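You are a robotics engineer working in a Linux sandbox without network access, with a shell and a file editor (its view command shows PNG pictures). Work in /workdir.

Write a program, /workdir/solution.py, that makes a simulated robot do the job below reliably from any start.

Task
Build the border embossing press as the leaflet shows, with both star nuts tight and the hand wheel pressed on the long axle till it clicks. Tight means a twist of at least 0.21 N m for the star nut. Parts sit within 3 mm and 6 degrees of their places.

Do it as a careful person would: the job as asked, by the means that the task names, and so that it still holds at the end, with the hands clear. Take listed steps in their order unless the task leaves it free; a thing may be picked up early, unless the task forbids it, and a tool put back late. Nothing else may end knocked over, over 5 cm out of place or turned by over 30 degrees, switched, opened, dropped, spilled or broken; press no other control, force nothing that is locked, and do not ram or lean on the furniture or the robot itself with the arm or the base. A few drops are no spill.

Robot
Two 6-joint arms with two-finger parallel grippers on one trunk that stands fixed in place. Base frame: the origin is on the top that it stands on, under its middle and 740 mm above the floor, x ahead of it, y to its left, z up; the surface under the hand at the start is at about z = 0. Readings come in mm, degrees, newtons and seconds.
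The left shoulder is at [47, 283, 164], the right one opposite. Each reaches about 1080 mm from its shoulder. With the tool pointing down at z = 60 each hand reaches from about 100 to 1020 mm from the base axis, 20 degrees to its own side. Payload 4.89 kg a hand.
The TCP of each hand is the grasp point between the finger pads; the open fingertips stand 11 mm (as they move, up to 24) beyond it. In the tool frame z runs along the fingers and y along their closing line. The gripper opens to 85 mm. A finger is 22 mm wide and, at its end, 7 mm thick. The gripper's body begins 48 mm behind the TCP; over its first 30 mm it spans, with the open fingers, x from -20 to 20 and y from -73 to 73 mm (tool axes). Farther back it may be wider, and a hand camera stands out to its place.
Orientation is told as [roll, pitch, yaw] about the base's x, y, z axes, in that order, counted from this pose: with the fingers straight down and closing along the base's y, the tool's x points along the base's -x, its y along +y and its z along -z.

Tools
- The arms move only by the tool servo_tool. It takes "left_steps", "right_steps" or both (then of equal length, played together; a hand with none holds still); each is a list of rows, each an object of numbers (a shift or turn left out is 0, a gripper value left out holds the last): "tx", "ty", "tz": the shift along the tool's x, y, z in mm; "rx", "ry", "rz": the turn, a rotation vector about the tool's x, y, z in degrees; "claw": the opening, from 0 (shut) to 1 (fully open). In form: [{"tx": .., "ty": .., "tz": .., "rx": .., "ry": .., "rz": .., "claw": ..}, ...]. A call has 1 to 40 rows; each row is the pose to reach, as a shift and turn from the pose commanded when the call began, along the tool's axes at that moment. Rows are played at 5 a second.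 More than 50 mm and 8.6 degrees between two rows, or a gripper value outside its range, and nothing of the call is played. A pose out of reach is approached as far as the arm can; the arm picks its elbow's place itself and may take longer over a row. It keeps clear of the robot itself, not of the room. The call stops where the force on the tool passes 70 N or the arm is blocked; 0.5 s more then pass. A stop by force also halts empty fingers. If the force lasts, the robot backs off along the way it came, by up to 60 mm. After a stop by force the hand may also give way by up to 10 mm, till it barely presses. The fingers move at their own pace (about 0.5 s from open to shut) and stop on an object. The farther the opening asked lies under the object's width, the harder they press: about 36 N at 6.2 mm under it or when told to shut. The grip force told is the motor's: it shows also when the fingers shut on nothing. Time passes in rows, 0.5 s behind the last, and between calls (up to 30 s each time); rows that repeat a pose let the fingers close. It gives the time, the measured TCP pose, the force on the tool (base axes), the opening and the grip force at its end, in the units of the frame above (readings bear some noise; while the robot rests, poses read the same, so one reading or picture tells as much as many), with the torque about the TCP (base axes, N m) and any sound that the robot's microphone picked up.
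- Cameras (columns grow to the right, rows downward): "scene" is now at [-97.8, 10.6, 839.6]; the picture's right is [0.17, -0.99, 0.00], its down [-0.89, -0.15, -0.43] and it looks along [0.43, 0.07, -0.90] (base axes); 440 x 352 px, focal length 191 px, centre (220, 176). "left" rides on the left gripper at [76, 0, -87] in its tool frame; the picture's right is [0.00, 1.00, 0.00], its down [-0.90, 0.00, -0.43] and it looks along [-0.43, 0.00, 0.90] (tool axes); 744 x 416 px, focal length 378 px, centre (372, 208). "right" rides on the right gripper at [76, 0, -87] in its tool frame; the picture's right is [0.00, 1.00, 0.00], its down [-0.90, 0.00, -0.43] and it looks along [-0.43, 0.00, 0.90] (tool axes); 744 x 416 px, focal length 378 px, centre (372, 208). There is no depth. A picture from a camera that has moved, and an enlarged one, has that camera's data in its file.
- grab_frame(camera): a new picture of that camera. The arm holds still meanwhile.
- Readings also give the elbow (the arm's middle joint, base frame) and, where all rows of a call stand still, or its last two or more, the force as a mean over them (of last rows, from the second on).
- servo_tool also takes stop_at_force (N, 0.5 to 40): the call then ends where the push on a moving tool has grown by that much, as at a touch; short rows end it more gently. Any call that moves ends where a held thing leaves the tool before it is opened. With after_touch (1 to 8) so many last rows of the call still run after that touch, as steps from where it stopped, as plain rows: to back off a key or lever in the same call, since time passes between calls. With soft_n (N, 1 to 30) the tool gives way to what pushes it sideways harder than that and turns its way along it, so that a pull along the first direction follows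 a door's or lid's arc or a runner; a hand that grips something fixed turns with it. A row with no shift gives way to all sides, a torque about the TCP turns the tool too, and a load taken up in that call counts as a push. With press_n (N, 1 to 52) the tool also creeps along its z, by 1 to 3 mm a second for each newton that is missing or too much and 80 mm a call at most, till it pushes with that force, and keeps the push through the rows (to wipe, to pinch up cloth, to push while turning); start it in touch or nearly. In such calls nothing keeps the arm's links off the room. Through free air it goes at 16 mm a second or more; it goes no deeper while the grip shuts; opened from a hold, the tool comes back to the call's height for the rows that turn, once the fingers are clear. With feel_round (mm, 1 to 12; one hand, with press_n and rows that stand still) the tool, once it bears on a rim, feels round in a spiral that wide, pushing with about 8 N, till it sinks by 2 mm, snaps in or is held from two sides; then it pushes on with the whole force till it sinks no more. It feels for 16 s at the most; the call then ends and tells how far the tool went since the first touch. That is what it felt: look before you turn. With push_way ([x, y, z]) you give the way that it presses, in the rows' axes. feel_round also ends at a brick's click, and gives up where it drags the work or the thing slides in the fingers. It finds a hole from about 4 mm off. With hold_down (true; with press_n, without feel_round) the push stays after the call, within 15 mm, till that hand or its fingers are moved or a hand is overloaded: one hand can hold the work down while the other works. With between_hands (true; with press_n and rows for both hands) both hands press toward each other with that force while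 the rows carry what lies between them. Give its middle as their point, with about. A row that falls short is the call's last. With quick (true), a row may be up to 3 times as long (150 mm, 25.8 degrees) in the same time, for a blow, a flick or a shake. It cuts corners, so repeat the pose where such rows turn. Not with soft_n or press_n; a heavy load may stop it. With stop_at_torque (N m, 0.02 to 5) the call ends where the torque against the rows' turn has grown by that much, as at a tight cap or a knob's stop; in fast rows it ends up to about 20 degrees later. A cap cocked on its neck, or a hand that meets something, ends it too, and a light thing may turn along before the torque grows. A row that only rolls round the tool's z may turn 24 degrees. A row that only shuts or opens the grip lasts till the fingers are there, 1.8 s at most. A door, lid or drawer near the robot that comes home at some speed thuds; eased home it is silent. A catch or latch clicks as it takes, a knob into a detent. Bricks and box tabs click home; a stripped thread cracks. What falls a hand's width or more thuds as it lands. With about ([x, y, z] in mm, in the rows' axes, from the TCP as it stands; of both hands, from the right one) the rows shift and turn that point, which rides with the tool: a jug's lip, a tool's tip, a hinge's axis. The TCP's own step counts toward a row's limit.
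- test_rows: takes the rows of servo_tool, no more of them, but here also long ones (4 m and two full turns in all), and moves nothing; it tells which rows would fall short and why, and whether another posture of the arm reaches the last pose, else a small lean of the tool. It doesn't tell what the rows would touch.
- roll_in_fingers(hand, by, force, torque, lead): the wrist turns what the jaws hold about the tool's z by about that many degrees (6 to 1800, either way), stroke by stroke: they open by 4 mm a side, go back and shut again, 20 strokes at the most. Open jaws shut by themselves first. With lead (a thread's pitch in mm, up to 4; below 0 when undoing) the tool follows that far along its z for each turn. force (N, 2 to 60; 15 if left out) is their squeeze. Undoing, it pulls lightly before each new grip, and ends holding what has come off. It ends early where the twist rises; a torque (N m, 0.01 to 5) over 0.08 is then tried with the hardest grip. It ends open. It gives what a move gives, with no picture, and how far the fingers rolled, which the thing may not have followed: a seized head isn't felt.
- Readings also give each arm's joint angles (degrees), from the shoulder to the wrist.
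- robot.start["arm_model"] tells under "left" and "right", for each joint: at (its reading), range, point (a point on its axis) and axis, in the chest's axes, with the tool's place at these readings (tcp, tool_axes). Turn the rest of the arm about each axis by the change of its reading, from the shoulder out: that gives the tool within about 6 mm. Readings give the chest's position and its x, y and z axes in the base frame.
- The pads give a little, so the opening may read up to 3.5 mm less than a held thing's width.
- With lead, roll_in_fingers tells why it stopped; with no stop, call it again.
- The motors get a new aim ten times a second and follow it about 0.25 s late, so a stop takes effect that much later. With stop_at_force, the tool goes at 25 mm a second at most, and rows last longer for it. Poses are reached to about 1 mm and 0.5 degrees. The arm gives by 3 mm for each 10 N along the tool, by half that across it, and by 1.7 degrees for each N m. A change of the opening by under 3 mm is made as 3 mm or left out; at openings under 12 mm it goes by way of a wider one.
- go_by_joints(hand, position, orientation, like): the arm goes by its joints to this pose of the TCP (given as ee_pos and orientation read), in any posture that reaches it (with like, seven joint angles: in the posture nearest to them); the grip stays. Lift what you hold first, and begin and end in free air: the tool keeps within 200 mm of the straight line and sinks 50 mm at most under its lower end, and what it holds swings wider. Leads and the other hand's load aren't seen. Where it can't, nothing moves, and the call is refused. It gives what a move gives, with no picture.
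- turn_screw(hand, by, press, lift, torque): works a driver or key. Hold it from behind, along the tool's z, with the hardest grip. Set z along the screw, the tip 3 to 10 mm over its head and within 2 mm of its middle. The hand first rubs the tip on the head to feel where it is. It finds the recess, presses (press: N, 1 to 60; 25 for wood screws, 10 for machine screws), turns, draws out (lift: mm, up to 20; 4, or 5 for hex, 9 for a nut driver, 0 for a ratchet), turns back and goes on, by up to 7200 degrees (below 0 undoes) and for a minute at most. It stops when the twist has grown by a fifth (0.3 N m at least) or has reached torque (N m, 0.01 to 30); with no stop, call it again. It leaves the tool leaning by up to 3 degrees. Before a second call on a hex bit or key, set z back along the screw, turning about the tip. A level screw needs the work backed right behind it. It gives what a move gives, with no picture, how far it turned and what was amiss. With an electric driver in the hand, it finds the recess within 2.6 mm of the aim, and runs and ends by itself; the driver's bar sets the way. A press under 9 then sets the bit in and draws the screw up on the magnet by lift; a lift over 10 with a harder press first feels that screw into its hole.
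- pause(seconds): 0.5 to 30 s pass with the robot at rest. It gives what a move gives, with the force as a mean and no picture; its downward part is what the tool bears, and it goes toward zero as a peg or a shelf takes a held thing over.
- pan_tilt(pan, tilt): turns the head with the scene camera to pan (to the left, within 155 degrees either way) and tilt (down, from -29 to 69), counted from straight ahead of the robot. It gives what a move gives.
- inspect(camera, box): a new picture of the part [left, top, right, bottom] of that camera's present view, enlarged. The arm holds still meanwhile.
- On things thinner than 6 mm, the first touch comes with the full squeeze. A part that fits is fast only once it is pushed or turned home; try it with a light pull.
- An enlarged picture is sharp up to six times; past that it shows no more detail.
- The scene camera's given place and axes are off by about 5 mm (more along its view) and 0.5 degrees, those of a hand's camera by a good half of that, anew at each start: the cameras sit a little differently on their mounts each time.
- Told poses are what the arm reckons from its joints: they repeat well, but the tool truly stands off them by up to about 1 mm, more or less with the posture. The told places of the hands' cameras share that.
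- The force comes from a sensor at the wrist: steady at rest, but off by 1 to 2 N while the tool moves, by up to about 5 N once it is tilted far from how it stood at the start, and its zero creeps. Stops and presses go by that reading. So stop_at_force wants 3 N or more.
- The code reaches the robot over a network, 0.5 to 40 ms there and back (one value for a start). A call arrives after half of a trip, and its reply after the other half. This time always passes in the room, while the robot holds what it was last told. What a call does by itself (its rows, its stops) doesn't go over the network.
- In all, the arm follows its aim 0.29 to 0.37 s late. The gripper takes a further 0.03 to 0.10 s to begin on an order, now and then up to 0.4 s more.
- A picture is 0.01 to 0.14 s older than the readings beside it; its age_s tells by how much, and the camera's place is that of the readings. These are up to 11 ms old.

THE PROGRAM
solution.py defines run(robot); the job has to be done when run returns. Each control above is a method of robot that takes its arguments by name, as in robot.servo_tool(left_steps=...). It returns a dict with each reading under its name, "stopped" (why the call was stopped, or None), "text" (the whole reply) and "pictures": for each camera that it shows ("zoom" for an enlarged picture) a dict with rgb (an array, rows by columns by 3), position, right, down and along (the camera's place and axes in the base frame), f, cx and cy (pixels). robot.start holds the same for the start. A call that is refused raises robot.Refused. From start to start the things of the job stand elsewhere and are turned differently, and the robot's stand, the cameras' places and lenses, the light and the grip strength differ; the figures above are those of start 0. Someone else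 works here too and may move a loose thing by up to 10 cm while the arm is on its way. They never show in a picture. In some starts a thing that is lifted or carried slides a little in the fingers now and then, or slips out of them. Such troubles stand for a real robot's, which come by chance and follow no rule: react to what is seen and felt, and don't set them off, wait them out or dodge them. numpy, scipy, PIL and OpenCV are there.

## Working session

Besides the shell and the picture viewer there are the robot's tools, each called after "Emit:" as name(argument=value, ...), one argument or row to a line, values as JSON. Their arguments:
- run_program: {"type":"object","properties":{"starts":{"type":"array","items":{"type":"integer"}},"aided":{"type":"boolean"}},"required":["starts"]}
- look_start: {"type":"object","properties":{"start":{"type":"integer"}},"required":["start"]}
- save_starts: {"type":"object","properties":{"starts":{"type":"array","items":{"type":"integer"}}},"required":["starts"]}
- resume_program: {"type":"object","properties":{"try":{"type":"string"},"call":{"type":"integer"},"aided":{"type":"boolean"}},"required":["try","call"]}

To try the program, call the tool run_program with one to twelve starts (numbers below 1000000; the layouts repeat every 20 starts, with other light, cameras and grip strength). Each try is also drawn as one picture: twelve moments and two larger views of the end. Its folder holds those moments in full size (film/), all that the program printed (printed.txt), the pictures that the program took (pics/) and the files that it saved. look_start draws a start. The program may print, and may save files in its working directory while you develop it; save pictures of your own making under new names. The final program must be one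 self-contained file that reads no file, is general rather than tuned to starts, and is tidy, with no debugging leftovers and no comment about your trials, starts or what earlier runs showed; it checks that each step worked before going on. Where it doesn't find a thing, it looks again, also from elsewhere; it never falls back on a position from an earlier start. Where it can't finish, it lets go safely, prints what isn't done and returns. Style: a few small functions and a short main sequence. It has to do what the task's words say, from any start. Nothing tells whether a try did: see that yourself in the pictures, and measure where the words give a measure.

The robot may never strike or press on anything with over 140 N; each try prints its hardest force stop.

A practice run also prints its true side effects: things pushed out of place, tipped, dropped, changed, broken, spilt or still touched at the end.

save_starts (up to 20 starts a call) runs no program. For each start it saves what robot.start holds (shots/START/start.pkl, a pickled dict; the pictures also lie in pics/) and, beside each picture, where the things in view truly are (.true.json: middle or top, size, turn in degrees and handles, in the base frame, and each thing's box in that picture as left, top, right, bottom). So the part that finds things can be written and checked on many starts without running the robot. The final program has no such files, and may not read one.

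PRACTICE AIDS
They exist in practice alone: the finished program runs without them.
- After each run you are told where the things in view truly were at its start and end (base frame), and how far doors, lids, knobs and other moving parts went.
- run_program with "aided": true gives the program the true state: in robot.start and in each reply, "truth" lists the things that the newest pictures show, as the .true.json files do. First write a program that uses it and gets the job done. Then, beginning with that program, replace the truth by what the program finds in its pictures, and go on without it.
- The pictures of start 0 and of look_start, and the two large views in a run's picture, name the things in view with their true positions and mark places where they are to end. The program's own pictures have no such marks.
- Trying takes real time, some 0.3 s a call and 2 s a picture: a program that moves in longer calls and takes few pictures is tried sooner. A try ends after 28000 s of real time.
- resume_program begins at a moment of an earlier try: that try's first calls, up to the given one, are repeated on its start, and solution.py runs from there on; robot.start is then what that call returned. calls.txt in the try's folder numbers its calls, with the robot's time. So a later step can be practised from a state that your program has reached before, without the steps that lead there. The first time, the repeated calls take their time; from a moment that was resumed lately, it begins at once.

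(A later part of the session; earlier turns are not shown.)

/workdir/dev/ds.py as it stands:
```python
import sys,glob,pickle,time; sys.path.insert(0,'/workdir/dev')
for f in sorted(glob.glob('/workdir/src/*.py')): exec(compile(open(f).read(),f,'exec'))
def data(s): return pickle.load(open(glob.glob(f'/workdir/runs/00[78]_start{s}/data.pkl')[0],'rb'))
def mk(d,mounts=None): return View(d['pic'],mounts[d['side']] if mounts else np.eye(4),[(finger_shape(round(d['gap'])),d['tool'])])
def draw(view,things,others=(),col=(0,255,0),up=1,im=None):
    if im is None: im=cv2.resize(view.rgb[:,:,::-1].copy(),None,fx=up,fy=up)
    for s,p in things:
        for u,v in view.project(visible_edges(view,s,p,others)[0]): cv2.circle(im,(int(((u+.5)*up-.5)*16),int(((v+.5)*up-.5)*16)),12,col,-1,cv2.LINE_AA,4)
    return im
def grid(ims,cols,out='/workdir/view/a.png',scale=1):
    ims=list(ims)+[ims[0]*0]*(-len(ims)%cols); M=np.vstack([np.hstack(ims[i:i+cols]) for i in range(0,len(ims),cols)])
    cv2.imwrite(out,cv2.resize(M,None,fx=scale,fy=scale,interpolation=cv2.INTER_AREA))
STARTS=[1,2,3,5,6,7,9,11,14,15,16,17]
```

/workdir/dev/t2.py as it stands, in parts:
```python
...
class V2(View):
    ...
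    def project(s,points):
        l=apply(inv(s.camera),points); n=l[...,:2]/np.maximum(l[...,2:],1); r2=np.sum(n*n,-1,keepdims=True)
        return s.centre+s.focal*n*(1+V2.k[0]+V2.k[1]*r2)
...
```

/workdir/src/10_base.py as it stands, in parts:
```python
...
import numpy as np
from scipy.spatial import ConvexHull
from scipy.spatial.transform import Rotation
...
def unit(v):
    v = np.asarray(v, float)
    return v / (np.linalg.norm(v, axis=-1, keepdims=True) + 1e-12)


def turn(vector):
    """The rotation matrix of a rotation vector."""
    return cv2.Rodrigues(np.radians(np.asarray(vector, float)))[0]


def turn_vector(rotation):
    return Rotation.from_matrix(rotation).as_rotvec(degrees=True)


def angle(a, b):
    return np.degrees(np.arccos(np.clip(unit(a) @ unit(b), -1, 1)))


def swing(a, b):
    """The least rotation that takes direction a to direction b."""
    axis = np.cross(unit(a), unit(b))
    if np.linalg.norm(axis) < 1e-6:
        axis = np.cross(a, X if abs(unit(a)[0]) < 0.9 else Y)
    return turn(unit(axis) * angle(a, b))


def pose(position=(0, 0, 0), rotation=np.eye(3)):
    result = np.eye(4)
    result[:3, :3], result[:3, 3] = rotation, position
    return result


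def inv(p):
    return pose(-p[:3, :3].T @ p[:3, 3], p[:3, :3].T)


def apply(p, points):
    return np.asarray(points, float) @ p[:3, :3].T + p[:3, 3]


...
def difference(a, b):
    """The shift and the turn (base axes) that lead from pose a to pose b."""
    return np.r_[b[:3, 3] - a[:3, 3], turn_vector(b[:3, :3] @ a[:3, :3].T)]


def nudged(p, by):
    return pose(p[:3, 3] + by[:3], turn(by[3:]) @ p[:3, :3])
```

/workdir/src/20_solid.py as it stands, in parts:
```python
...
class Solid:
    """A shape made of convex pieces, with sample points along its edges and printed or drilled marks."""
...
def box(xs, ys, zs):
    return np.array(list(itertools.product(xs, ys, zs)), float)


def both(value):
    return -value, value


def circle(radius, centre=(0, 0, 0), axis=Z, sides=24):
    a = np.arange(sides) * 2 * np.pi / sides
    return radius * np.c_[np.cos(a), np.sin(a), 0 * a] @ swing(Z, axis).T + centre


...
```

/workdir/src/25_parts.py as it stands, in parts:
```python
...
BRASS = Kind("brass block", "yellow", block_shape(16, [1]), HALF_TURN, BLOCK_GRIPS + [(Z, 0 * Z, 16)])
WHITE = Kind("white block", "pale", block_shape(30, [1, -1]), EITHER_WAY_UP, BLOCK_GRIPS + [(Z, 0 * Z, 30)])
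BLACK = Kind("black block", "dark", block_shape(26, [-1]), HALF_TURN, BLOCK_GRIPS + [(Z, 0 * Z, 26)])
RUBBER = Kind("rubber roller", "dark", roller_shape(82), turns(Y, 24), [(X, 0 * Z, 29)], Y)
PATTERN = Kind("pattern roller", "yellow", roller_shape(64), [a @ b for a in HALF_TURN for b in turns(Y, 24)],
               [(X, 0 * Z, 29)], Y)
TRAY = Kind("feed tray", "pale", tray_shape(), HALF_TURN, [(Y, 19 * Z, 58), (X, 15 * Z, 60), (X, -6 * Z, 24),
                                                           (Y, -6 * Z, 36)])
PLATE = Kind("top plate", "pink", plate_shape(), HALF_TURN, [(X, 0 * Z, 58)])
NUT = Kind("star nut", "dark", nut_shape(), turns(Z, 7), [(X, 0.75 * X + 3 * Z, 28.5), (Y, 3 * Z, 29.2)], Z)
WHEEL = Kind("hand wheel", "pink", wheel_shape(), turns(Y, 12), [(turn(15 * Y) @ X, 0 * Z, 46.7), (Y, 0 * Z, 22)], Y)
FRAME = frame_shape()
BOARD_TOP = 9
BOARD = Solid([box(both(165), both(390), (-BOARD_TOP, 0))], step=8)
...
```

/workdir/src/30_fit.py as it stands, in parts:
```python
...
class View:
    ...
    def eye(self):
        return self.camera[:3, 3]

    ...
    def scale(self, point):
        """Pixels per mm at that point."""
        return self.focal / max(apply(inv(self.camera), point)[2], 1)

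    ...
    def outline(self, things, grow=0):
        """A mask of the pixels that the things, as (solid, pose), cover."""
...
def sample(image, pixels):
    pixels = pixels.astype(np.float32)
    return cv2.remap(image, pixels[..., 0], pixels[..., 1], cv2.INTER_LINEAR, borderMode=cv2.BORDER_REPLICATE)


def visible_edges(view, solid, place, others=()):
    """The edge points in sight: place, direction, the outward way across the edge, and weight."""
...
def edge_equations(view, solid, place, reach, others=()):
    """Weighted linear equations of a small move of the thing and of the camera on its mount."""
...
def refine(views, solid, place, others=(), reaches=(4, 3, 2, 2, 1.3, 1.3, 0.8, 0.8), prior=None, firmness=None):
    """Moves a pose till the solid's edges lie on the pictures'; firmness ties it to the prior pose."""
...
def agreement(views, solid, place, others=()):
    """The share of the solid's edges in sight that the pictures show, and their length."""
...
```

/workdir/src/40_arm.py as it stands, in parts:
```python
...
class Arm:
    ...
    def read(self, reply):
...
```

View /workdir/view/a.png

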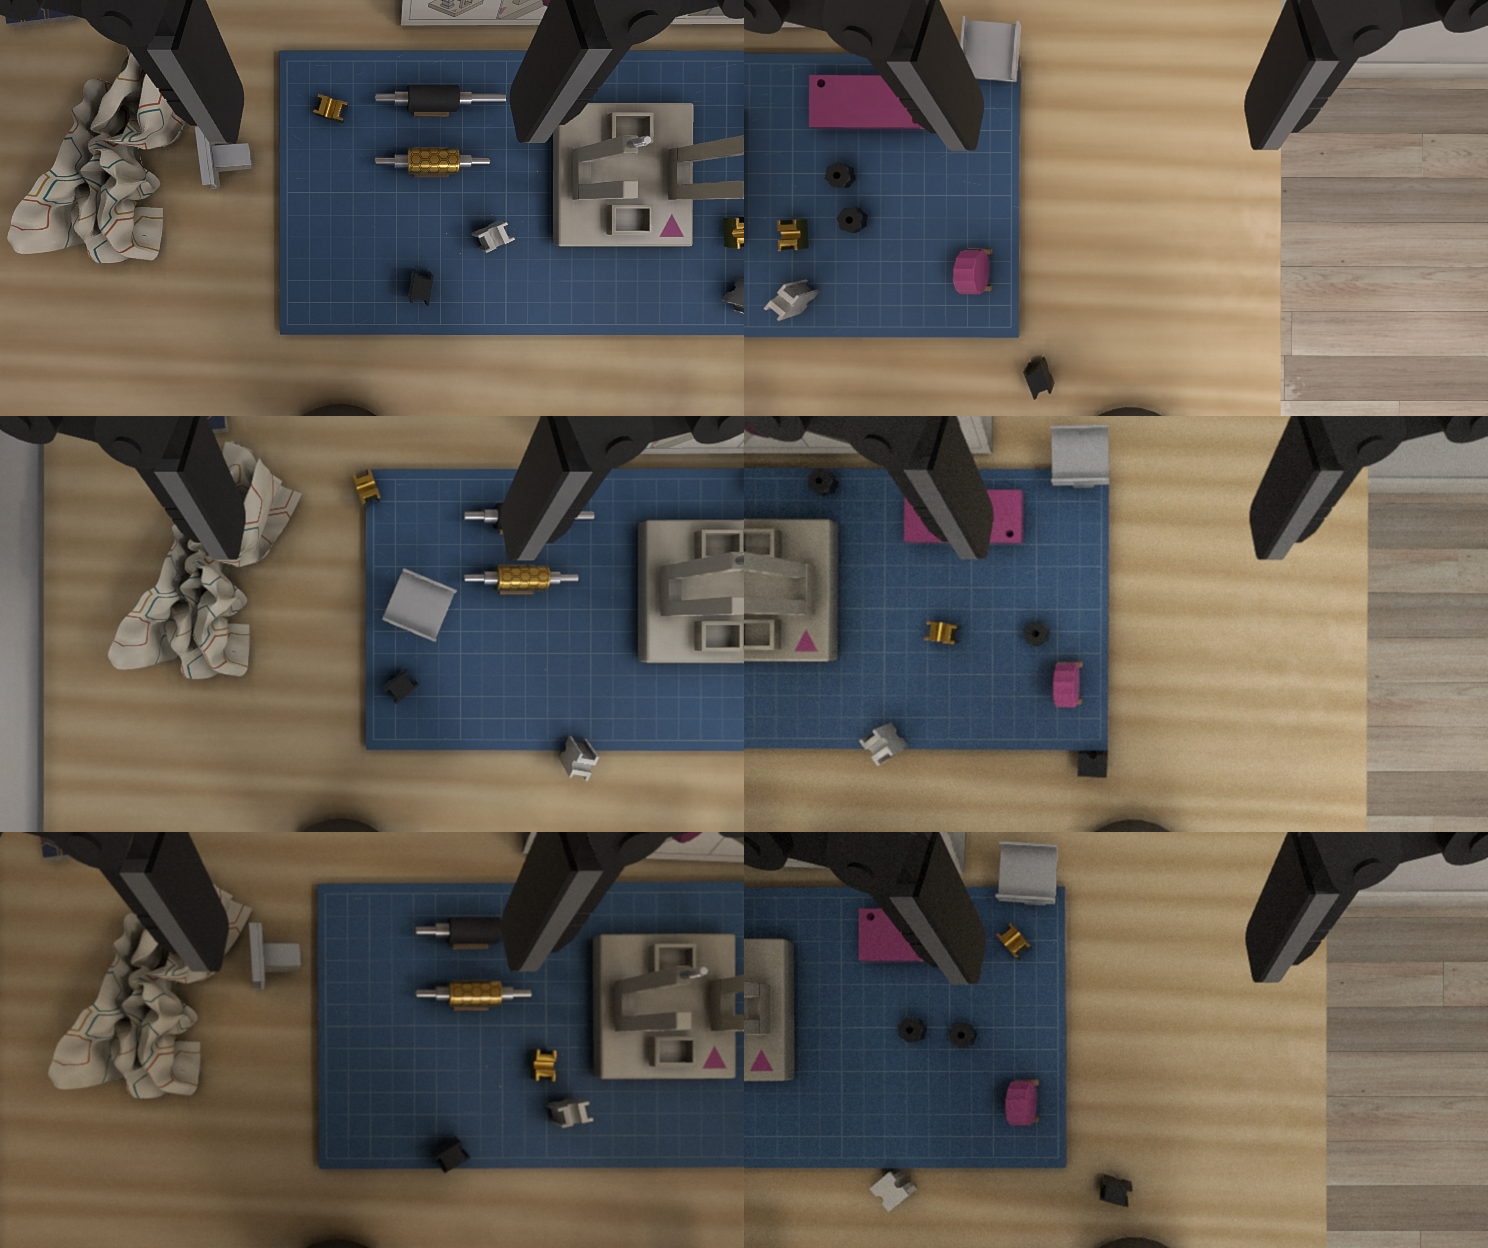

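View /workdir/view/b.png

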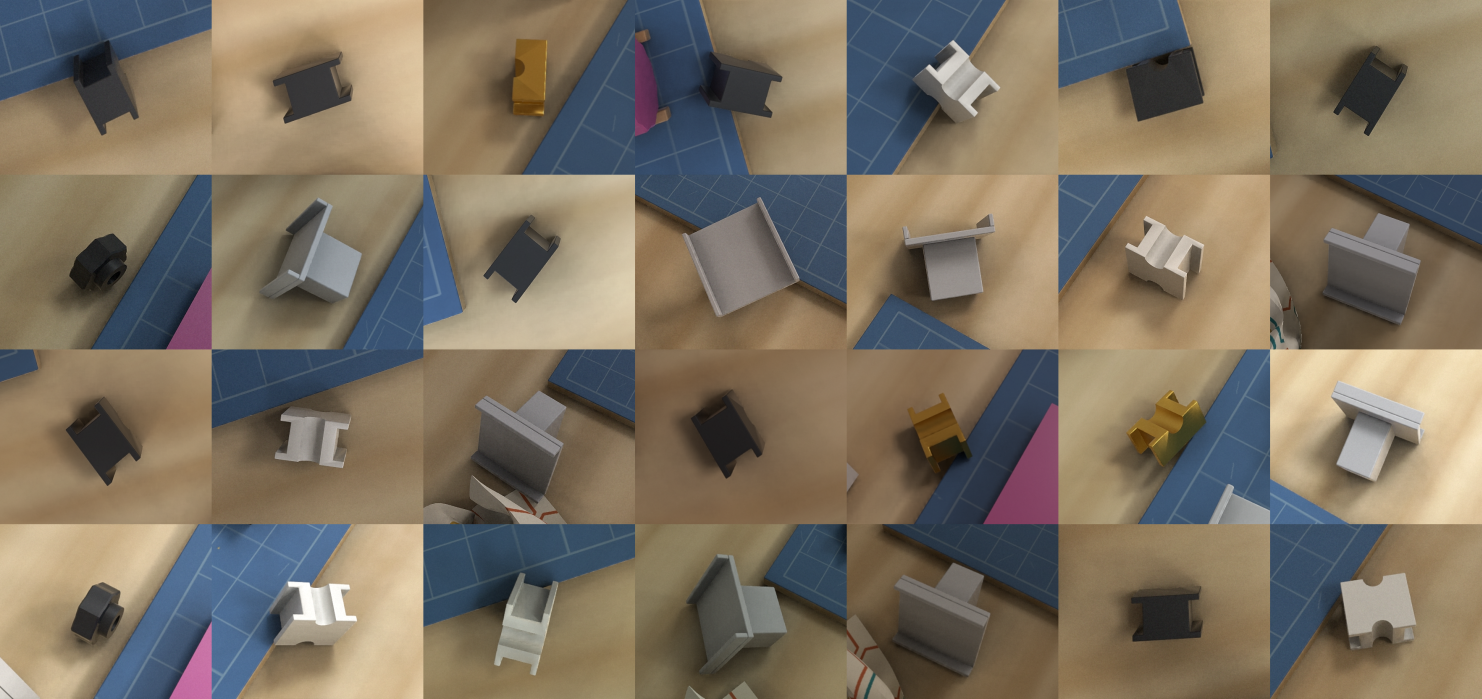

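```bash
cd /workdir; cat > src/35_search.py <<'E'
class Patch:
    """The edges around a point as one view shows them, sorted by direction, for trying out many poses."""

    BINS = 12

    def __init__(self, view, middle, radius, slack):
        self.view, self.middle, self.cell = view, middle, max(0.9, radius / 36)
        self.axes = swing(Z, middle - view.eye)
        self.half, span = int((1.3 * radius + slack) / self.cell) + 2, int(slack / self.cell)
        grid = np.mgrid[-self.half:self.half + 1, -self.half:self.half + 1].transpose(1, 2, 0) * self.cell
        tones = sample(view.tones(0.6 * self.cell * view.scale(middle)), view.project(middle + grid @ self.axes.T[:2]))
        du, dv = np.gradient(tones, axis=(0, 1))
        tensor = np.sum((du + 1j * dv) ** 2, axis=2)
        strength = np.abs(tensor) / (np.abs(tensor) + 0.04 ** 2)
        ways = np.arange(self.BINS)[:, None, None] * 2 * np.pi / self.BINS
        self.maps = (strength * np.exp(2.5 * (np.cos(np.angle(tensor) - ways) - 1))).astype(np.float32).ravel()
        self.shifts = np.mgrid[-span:span + 1, -span:span + 1].reshape(2, -1).T
        self.limit = self.half - span

    def best_shift(self, solid, rotation):
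        """How well the solid, turned so, fits at its best place, and the line of sight to that place."""
        point, _, across, weight = visible_edges(self.view, solid, pose(self.middle, rotation))
        sight, side = (point - self.view.eye) @ self.axes, 2 * self.half + 1
        flat = sight[:, :2] / sight[:, 2:] * np.linalg.norm(self.middle - self.view.eye) / self.cell
        u, v = (flat.round().astype(int).clip(-self.limit, self.limit) + self.half).T
        way = np.angle(across @ self.axes[:, 0] + 1j * (across @ self.axes[:, 1])) / np.pi * self.BINS
        index = (way.round().astype(int) % self.BINS * side + u) * side + v
        scores = weight @ (self.maps[index[:, None] + self.shifts @ (side, 1)] - 0.4)
        best = np.argmax(scores)
        return scores[best], unit(self.middle + self.axes[:, :2] @ self.shifts[best] * self.cell - self.view.eye)


def crossing(eyes, rays, near):
    """The point closest to the lines of sight."""
    across = [np.eye(3) - np.outer(ray, ray) for ray in rays] + [np.diag([1e-4, 1e-4, 0.02])]
    return np.linalg.solve(sum(across), sum(m @ p for m, p in zip(across, [*eyes, near])))


def distinct(rotations, kind, apart):
    """The rotations, without those that look like an earlier one."""
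    alike, kept, seen = np.array([a[:3, :3] for a in kind.alike]), [], np.zeros((0, 9))
    for rotation in rotations:
        if not np.any(seen @ rotation.ravel() > 1 + 2 * np.cos(np.radians(apart))):
            kept.append(rotation)
            seen = np.vstack([seen, (rotation @ alike).reshape(-1, 9)])
    return kept


@functools.cache
def resting_ups(kind):
    """The directions in a part that point up when it lies stably on a level top."""
    hull, faces = ConvexHull(kind.solid.corners), []
    middle = np.average([p.mean(axis=0) for p in kind.solid.pieces], 0, [ConvexHull(p).volume for p in kind.solid.pieces])
    for *normal, offset in np.unique(hull.equations.round(4), axis=0):
        foot = middle - (middle @ normal + offset) * np.array(normal)
        if np.all(hull.equations[:, :3] @ foot + hull.equations[:, 3] < 0.02):
            faces.append(-unit(normal))
    ups = []
    for up in sorted(faces, key=lambda up: -up[2]):
        if all(angle(a[:3, :3] @ up, other) > 10 for a in kind.alike for other in ups):
            ups.append(up)
    return ups


@functools.cache
def attitudes(kind, leaning):
    """Rotations to try: those of a part that lies level, or those of one that leans on something."""
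    level = distinct([turn(yaw * Z) @ swing(up, Z) for up in resting_ups(kind) for yaw in range(0, 360, 10)], kind, 8)
    if not leaning:
        return level
    return distinct([turn(tilt) @ rotation for rotation in level for tilt in circle(23, sides=8)], kind, 13)


def fit_quality(views, solid, place, others=()):
    """Evidence for a pose: the length of edges found, less a share of those looked for."""
    share, length = agreement(views, solid, place, others)
    return (share - 0.4) * length


def search(views, kind, middle, rotations, others=(), tries=4):
    """The best fitting pose of a part near a point, out of the given rotations."""
    solid = kind.solid
    patches = [Patch(view, middle, solid.radius, 6 + 0.3 * solid.radius) for view in views]
    guesses = []
    for rotation in rotations:
        scores, rays = zip(*(patch.best_shift(solid, rotation) for patch in patches))
        point = crossing([view.eye for view in views], rays, middle)
        apart = max(np.linalg.norm(np.cross(point - view.eye, ray)) for view, ray in zip(views, rays))
        guesses.append((sum(scores) - 4 * max(0, apart - 1.5), pose(point, rotation)))
    guesses.sort(key=lambda guess: -guess[0])
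    first = distinct([place[:3, :3] for _, place in guesses[:8 * tries]], kind, 25)[:tries]
    reaches = np.array([3, 2.5, 2, 1.5, 1.2, 0.8, 0.8]) * patches[0].cell
    fits = [refine(views, solid, place, others, reaches) for _, place in guesses[:8 * tries]
            if any(np.array_equal(place[:3, :3], rotation) for rotation in first)]
    return max(fits, key=lambda place: fit_quality(views, solid, place, others))


def calibrate(views, solid, place):
    """The camera's true seat on its mount, and the solid's pose, from views with the hand turned differently."""
    mount = np.eye(4)
    for reach in (8, 6, 4, 3, 2, 2, 1.3, 1, 0.8, 0.8):
        equations = [edge_equations(view, solid, place, reach) for view in views]
        matrix = np.vstack([np.c_[thing, camera] for thing, camera, _ in equations] + [0.3 * np.eye(12)])
        step = np.linalg.lstsq(matrix, np.concatenate([e[2] for e in equations] + [np.zeros(12)]), rcond=None)[0]
        place, mount = nudged(place, step[:6]), mount @ pose(step[6:9], turn(step[9:]))
        for view in views:
            view.camera = view.told @ mount
    return mount, place


E
cat >> dev/ds.py <<'E'
KN={k.name:k for k in (BRASS,WHITE,BLACK,RUBBER,PATTERN,TRAY,PLATE,NUT,WHEEL)}
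def mounts_of(d,verbose=False):
    F=np.array([t for t in d['truth'] if t['name']=='press frame'][0]['centre'],float); F[2]=9; M={}
    for side in ('left','right'):
        vs=[mk(v) for v in d['frame'] if v['side']==side]; M[side],p=calibrate(vs,FRAME,pose(F))
        if verbose: print(side,M[side][:3,3].round(1),turn_vector(M[side][:3,:3]).round(2),difference(pose(F),p).round(2),round(agreement(vs,FRAME,p)[0],2),end=' | ')
    if verbose: print()
    return M
E
cat > dev/t5.py <<'E'
exec(open('dev/ds.py').read())
print({k.name:(len(resting_ups(k)),len(attitudes(k,False)),len(attitudes(k,True))) for k in KN.values()})
ims=[]
for s in STARTS:
    d=data(s); M=mounts_of(d,s<7)
    for t,vs in d['close']:
        k=KN[t['name']]; vs=[mk(v,M) for v in vs]; c=np.array(t['centre'])+[3,-3,0]; c[2]=18; t0=time.time()
        p=search(vs,k,c,attitudes(k,False)); a=agreement(vs,k.solid,p)[0]; t1=time.time()
        p2=search(vs,k,c,attitudes(k,True)); a2=agreement(vs,k.solid,p2)[0]
        if fit_quality(vs,k.solid,p2)>fit_quality(vs,k.solid,p): p=p2
        print(s,k.name[:5],t['tilt'],'%.2f %.2f'%(a,a2),(p[:3,3]-t['centre']).round(1),'tilt %.0f low %.1f'%(angle(p[:3,2],Z),apply(p,k.solid.corners)[:,2].min()),'%.1fs %.1fs'%(t1-t0,time.time()-t1))
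        ims.append(draw(vs[0],[(k.solid,p)])[::-1,::-1][40:376,170:574])
grid(ims,7,scale=.5)
E
OMP_NUM_THREADS=1 python3 dev/t5.py
```

```text
{'brass block': (4, 108, 432), 'white block': (3, 54, 216), 'black block': (4, 108, 432), 'rubber roller': (3, 38, 76), 'pattern roller': (2, 19, 38), 'feed tray': (4, 108, 432), 'top plate': (4, 108, 432), 'star nut': (6, 154, 246), 'hand wheel': (3, 42, 124)}
left [ 1.8  0.8 -1.5] [ 0.15 -0.38  0.36] [-0.3  -0.48  1.12 -0.16  0.03 -0.44] 0.73 | right [ 0.5 -1.5  3.1] [ 0.09 -0.33  0.26] [-0.66 -0.16 -0.13 -0.13  0.08 -0.22] 0.77 | 
1 black 22 0.48 0.49 [-1.1  0.4 -5.5] tilt 63 low -7.8 0.4s 1.2s
1 black 0 0.73 0.42 [-0.5  0.6 -0.3] tilt 1 low -0.4 0.3s 1.2s
left [-5.7 -3.6  6.2] [ 0.03  1.3  -2.61] [ 1.34  0.85 -1.06  0.07 -0.49  2.62] 0.58 | right [-1.6 -1.6 -0.8] [ 0.03 -0.37  0.41] [-0.1   0.06  0.21 -0.02  0.05 -0.53] 0.77 | 
2 brass 90 0.73 0.49 [ 1.  -0.5  0.6] tilt 89 low 0.9 0.4s 1.1s
left [-1.5  1.   1.4] [-0.16  0.42 -0.14] [ 0.46  0.17  0.97  0.05 -0.06  0.24] 0.78 | right [-1.5  0.4 -1.7] [0.24 0.07 0.02] [ 0.11  0.36 -0.67  0.12 -0.03  0.19] 0.75 | 
3 black 22 0.49 0.70 [ 0.2 -0.2  0.7] tilt 22 low 1.3 0.3s 1.2s
left [-0.5 -0.7 -2.8] [ 0.15  0.35 -0.17] [ 0.15 -0.43  1.27  0.02 -0.04  0.04] 0.76 | right [ 1.8 -1.  -2. ] [ 0.05  0.01 -0.05] [-0.34 -0.38 -0.15 -0.04  0.03 -0.16] 0.73 | 
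5 white 22 0.34 0.87 [-0.4 -0.5  1.4] tilt 22 low 1.1 0.3s 0.7s
5 black 90 0.81 0.64 [ 0.3  0.5 -0.8] tilt 89 low -0.6 0.3s 1.2s
left [ 0.4 -0.1  2.1] [ 0.26  0.24 -0.39] [-0.48 -0.42  1.34  0.02  0.02  0.31] 0.7 | right [-0.6  2.8 -0.9] [ 0.28 -0.16 -0.08] [-1.15  0.37 -1.29  0.06  0.08  0.22] 0.79 | 
6 black 0 0.90 0.48 [ 0.  -0.2 -0.8] tilt 1 low -1.1 0.3s 1.2s
6 star  90 0.85 0.54 [-0.3  0.7 -1.7] tilt 89 low -3.2 0.4s 0.5s
7 feed  64 0.71 0.33 [0.2 0.2 0.6] tilt 64 low -0.2 0.4s 1.1s
7 black 0 0.88 0.44 [-0.8 -0.1 -0.6] tilt 1 low -0.8 0.3s 1.2s
9 feed  17 0.45 0.77 [-0.1 -1.2  0.3] tilt 19 low -0.6 0.4s 1.1s
9 feed  64 0.88 0.30 [ 0.4  0.8 -1.3] tilt 65 low -2.0 0.4s 1.1s
9 white 0 0.94 0.48 [-0.2 -0.2 -1.2] tilt 0 low -1.2 0.3s 0.7s
11 feed  74 0.91 0.31 [-0.4  0.2  0.9] tilt 74 low 0.7 0.4s 1.1s
11 black 0 0.66 0.47 [-0.5 -0.9  2.3] tilt 2 low 1.8 0.3s 1.2s
14 white 0 0.87 0.49 [-0.7  0.4  1.1] tilt 0 low 1.0 0.2s 0.7s
14 feed  73 0.90 0.36 [-0.4  0.5  0.6] tilt 73 low 0.3 0.4s 1.1s
14 black 0 0.79 0.37 [ 0.5 -0.  -2.2] tilt 2 low -2.7 0.3s 1.2s
14 brass 17 0.72 0.75 [0.4 1.3 1.7] tilt 17 low 1.2 0.4s 1.1s
15 brass 28 0.39 0.72 [-0.4  0.2  3.2] tilt 29 low 3.0 0.4s 1.1s
15 feed  74 0.77 0.31 [ 0.3  0.3 -1.1] tilt 74 low -1.3 0.4s 1.1s
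15 star  90 0.58 0.74 [-0.5 -0.3 -0. ] tilt 88 low -2.1 0.4s 0.5s
15 white 22 0.42 0.83 [ 0.2 -0.1  0.2] tilt 23 low -0.3 0.3s 0.7s
16 white 22 0.42 0.59 [ 0.2 -1.3  1.7] tilt 23 low 0.2 0.3s 0.8s
16 feed  64 0.89 0.33 [-0.  -0.6  0.8] tilt 65 low 0.1 0.4s 1.1s
17 feed  74 0.89 0.42 [ 0.1 -0.3  1.3] tilt 74 low 1.1 0.4s 1.1s
17 black 0 0.69 0.52 [-0.2 -1.2 -0.8] tilt 1 low -0.9 0.3s 1.2s
17 white 90 0.84 0.62 [ 1.1 -1.1 -1.8] tilt 90 low -1.5 0.3s 0.8s
```

```bash
cd /workdir; python3 - <<'E'
s=open('src/35_search.py').read()
i=s.index('def calibrate')
s=s[:i]+'''def fit_frame(view, guess, others=()):
    """The frame's pose in one view, from a guess that may be several mm off."""
    middle = apply(guess, 50 * Z)
    ray = Patch(view, guess[:3, 3], 125, 14).best_shift(FRAME, guess[:3, :3])[1]
    place = pose(view.eye + ray * np.linalg.norm(guess[:3, 3] - view.eye), guess[:3, :3])
    return refine([view], FRAME, place, others, (4, 3, 3, 2, 2, 1.3, 1.3, 0.8, 0.8))


def calibrate(views, guess):
    """The camera's true seat on its mount and the frame's pose, from views with the hand held differently."""
    seen = [inv(view.camera) @ fit_frame(view, guess) for view in views]

    def misfit(x):
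        mount, frame = nudged(np.eye(4), x[:6]), nudged(guess, x[6:])
        errors = [difference(view.told @ mount @ one, frame) / (0.3, 0.3, 0.3, 0.1, 0.1, 0.1)
                  for view, one in zip(views, seen)]
        return np.r_[np.ravel(errors), x[:3] / 3, x[3:6] / 0.4, (frame[2, 3] - BOARD_TOP) / 0.3]

    x = least_squares(misfit, np.zeros(12), loss="soft_l1", diff_step=1e-4).x
    return nudged(np.eye(4), x[:6]), nudged(guess, x[6:])


'''
s=s.replace("    middle = apply(guess, 50 * Z)\n","")
s=s.replace(', diff_step=1e-4','')
open('src/35_search.py','w').write(s)
s=open('src/10_base.py').read().replace('from scipy.spatial import ConvexHull','from scipy.optimize import least_squares\nfrom scipy.spatial import ConvexHull'); open('src/10_base.py','w').write(s)
s=open('dev/ds.py').read()
s=s.replace("M[side],p=calibrate(vs,FRAME,pose(F))","M[side],p=calibrate(vs,pose(F+[2,-2,0],turn(.5*Z)))\n        for v in vs: v.camera=v.told@M[side]")
open('dev/ds.py','w').write(s)
E
cat > dev/t6.py <<'E'
exec(open('dev/ds.py').read())
import collections
MM={}; px=collections.defaultdict(list)
for s in STARTS:
    d=data(s); M=MM[s]=mounts_of(d,True)
    vs=[mk(v,M) for v in d['survey']]
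    F=np.array([t for t in d['truth'] if t['name']=='press frame'][0]['centre'],float); F[2]=9
    things=[]
    for t in d['truth']:
        if t['name'] in KN and t['tilt']==0 and 'plate' not in t['name']: things.append((KN[t['name']],pose(t['centre'],turn((t['yaw']+90)*Z))))
        if 'plate' in t['name']: things.append((PLATE,pose(t['centre'])))
    for v in vs:
        hand=v.outline(v.hand,4); T=cv2.GaussianBlur(np.log(v.rgb.astype(np.float32)+8),(0,0),1)
        allm=v.outline([(k.solid,p) for k,p in things]+[(FRAME,pose(F))],5)
        bm=v.outline([(BOARD,pose(F-[20,0,0]))]); b=bm&~allm&~hand
        if b.sum()<3000: continue
        ref=np.median(T[b],0)
        w=v.outline([(Solid([box(both(200),both(440),(-10,-9))]),pose(F-[30,0,0]))])&~v.outline([(BOARD,pose(F-[20,0,0]))],4)&~allm&~hand
        wref=np.median(T[w],0)
        def add(n,m):
            q=T[m]; q=q[np.random.permutation(len(q))[:400]]-(ref+wref)/2; px[n].append(np.c_[q[:,0]-q[:,2],q[:,1]-(q[:,0]+q[:,2])/2,q.mean(1)])
        add('board',b); add('wood',w)
        for k,p in things: add(k.name,(cv2.erode(v.outline([(k.solid,p)]).astype(np.uint8),np.ones((5,5)))>0)&~hand)
        add('frame',(cv2.erode(v.outline([(FRAME,pose(F))]).astype(np.uint8),np.ones((5,5)))>0)&~hand)
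    c=lambda q:np.round([q[0]-q[2],q[1]-(q[0]+q[2])/2,q.mean()],2)
    print('   ref board',c(ref),'wood',c(wref))
pickle.dump(MM,open('dev/mounts.pkl','wb'))
for n,q in px.items():
    q=np.vstack(q); print(n.ljust(12),*[np.percentile(q[:,j],[2,15,50,85,98]).round(2) for j in range(3)])
E
OMP_NUM_THREADS=1 python3 dev/t6.py
```

```text
left [ 0.6  0.5 -0.7] [ 0.16 -0.16  0.07] [-0.38 -0.18  0.17 -0.07  0.02 -0.07] 0.7 | right [-0.6 -1.3  3. ] [ 0.13 -0.13 -0.01] [-0.63 -0.07  0.02 -0.07  0.06  0.1 ] 0.75 | 
   ref board [-0.5   0.    4.31] wood [0.4  0.05 4.8 ]
left [ 1.2 -3.   3.7] [ 0.29  0.01 -0.17] [ 0.76 -1.04  0.31 -0.13 -0.16 -0.03] 0.68 | right [-2.5 -1.5 -0.8] [ 0.06 -0.21  0.14] [-0.1   0.02  0.07  0.01  0.06 -0.22] 0.77 | 
   ref board [-0.47  0.01  4.18] wood [0.43 0.05 4.68]
left [-1.   0.5  2.2] [-0.18  0.32  0.01] [ 0.36  0.1   0.11  0.02 -0.07  0.07] 0.75 | right [-1.1  0.6 -2. ] [ 0.22 -0.03  0.12] [ 0.2   0.08 -0.16  0.07 -0.04  0.07] 0.71 | 
   ref board [-0.57  0.01  4.36] wood [0.34 0.06 4.88]
left [ 0.1 -1.4 -1.8] [ 0.14  0.25 -0.03] [ 0.04 -0.47  0.15 -0.01 -0.05 -0.13] 0.71 | right [ 1.5 -0.9 -2.2] [ 0.06  0.08 -0.12] [-0.33 -0.21  0.03  0.01  0.04 -0.07] 0.71 | 
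   ref board [-0.46  0.02  4.37] wood [0.41 0.05 4.86]
left [ 1.5 -0.5  2.5] [ 0.28  0.04 -0.09] [-0.55 -0.48  0.29 -0.05  0.02 -0.03] 0.67 | right [-0.   3.4 -1.9] [ 0.29 -0.26  0.07] [-1.03  0.32 -0.17  0.02  0.09  0.04] 0.71 | 
   ref board [-0.58  0.03  4.05] wood [0.35 0.07 4.51]
left [-0.1  2.3 -3.8] [0.2  0.14 0.03] [-0.41 -0.06  0.16  0.07 -0.01  0.22] 0.68 | right [-1.6 -1.9 -1.9] [ 0.12 -0.19 -0.17] [-0.27 -0.27 -0.18  0.03  0.04  0.03] 0.72 | 
   ref board [-0.63  0.01  4.45] wood [0.27 0.05 4.98]
left [ 0.5  0.5 -2.5] [-0.01  0.32 -0.64] [ 0.43 -0.09  0.08  0.01 -0.03  0.57] 0.74 | right [-1.3 -2.2 -3.4] [-0.23  0.05 -0.14] [-0.11  0.1  -0.13  0.01  0.07  0.21] 0.75 | 
   ref board [-0.46  0.01  4.16] wood [0.46 0.05 4.64]
left [ 1.5 -0.3  2.5] [ 0.29 -0.01  0.06] [-0.59  0.56  0.21  0.12  0.02  0.07] 0.74 | right [-1.3  1.7 -0.5] [ 0.08  0.2  -0.08] [-0.18  0.   -0.1   0.06  0.01  0.11] 0.75 | 
   ref board [-0.49  0.    4.23] wood [0.43 0.04 4.74]
left [-1.4 -1.3 -0.4] [-0.04  0.23 -0.16] [-0.16  0.39  0.18  0.02  0.09 -0.01] 0.77 | right [-3.7 -0.3 -0.3] [ 0.24 -0.39  0.08] [-0.26  0.95  0.09  0.13  0.07 -0.22] 0.66 | 
   ref board [-0.47 -0.01  4.03] wood [0.46 0.03 4.53]
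left [ 0.1 -3.   3. ] [ 0.44  0.24 -0.25] [-0.5   0.61  0.21  0.08  0.08 -0.02] 0.76 | right [-2.6  3.9  2. ] [ 0.16 -0.1   0.22] [ 0.18 -0.3   0.01 -0.01  0.02 -0.13] 0.75 | 
   ref board [-0.56  0.02  4.56] wood [0.36 0.06 5.02]
left [-0.1  3.5  6.6] [-0.06  0.14 -0.71] [-0.17 -0.85  0.24 -0.1   0.01  0.03] 0.73 | right [-0.5  1.4  4.9] [-0.33  0.35  0.02] [-0.08 -0.67  0.07  0.42 -0.07  0.58] 0.63 | 
   ref board [-0.59  0.03  4.45] wood [0.35 0.08 5.06]
left [-1.9 -1.1  6. ] [0.1  0.02 0.26] [ 0.66 -0.42  0.39 -0.02 -0.05 -0.08] 0.67 | right [-1.2  1.9 -0.8] [0.16 0.42 0.22] [ 1.05 -0.9  -0.19 -0.03 -0.05  0.  ] 0.71 | 
   ref board [-0.47  0.02  4.14] wood [0.44 0.06 4.62]
board        [-0.54 -0.51 -0.46 -0.39  0.31] [-0.05 -0.03 -0.02 -0.01  0.01] [-0.75 -0.38 -0.22 -0.1   0.06]
wood         [0.28 0.4  0.45 0.5  0.54] [-0.01  0.01  0.02  0.03  0.04] [-0.26  0.07  0.23  0.39  0.52]
white block  [0.   0.07 0.12 0.15 0.3 ] [-0.05 -0.03 -0.03 -0.02 -0.  ] [-0.63 -0.29  0.17  0.53  0.72]
top plate    [0.22 0.29 0.32 0.34 0.36] [-0.65 -0.63 -0.59 -0.5  -0.45] [-0.46 -0.1   0.04  0.11  0.22]
feed tray    [-0.03  0.06  0.07  0.09  0.13] [-0.05 -0.04 -0.04 -0.03 -0.03] [-0.69  0.06  0.33  0.44  0.58]
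brass block  [0.25 0.71 1.09 1.41 1.74] [0.1  0.19 0.25 0.34 0.45] [-1.32 -0.93 -0.39  0.06  0.46]
star nut     [-0.3  -0.04  0.06  0.08  0.12] [-0.08 -0.05 -0.04 -0.03 -0.01] [-2.08 -1.21 -0.78 -0.46 -0.1 ]
black block  [-0.26 -0.13  0.05  0.11  0.42] [-0.08 -0.05 -0.04 -0.02  0.01] [-1.82 -1.38 -0.79 -0.53 -0.22]
frame        [-0.39  0.16  0.22  0.25  0.3 ] [-0.14 -0.02 -0.01 -0.    0.01] [-0.85 -0.22  0.13  0.34  0.54]
```

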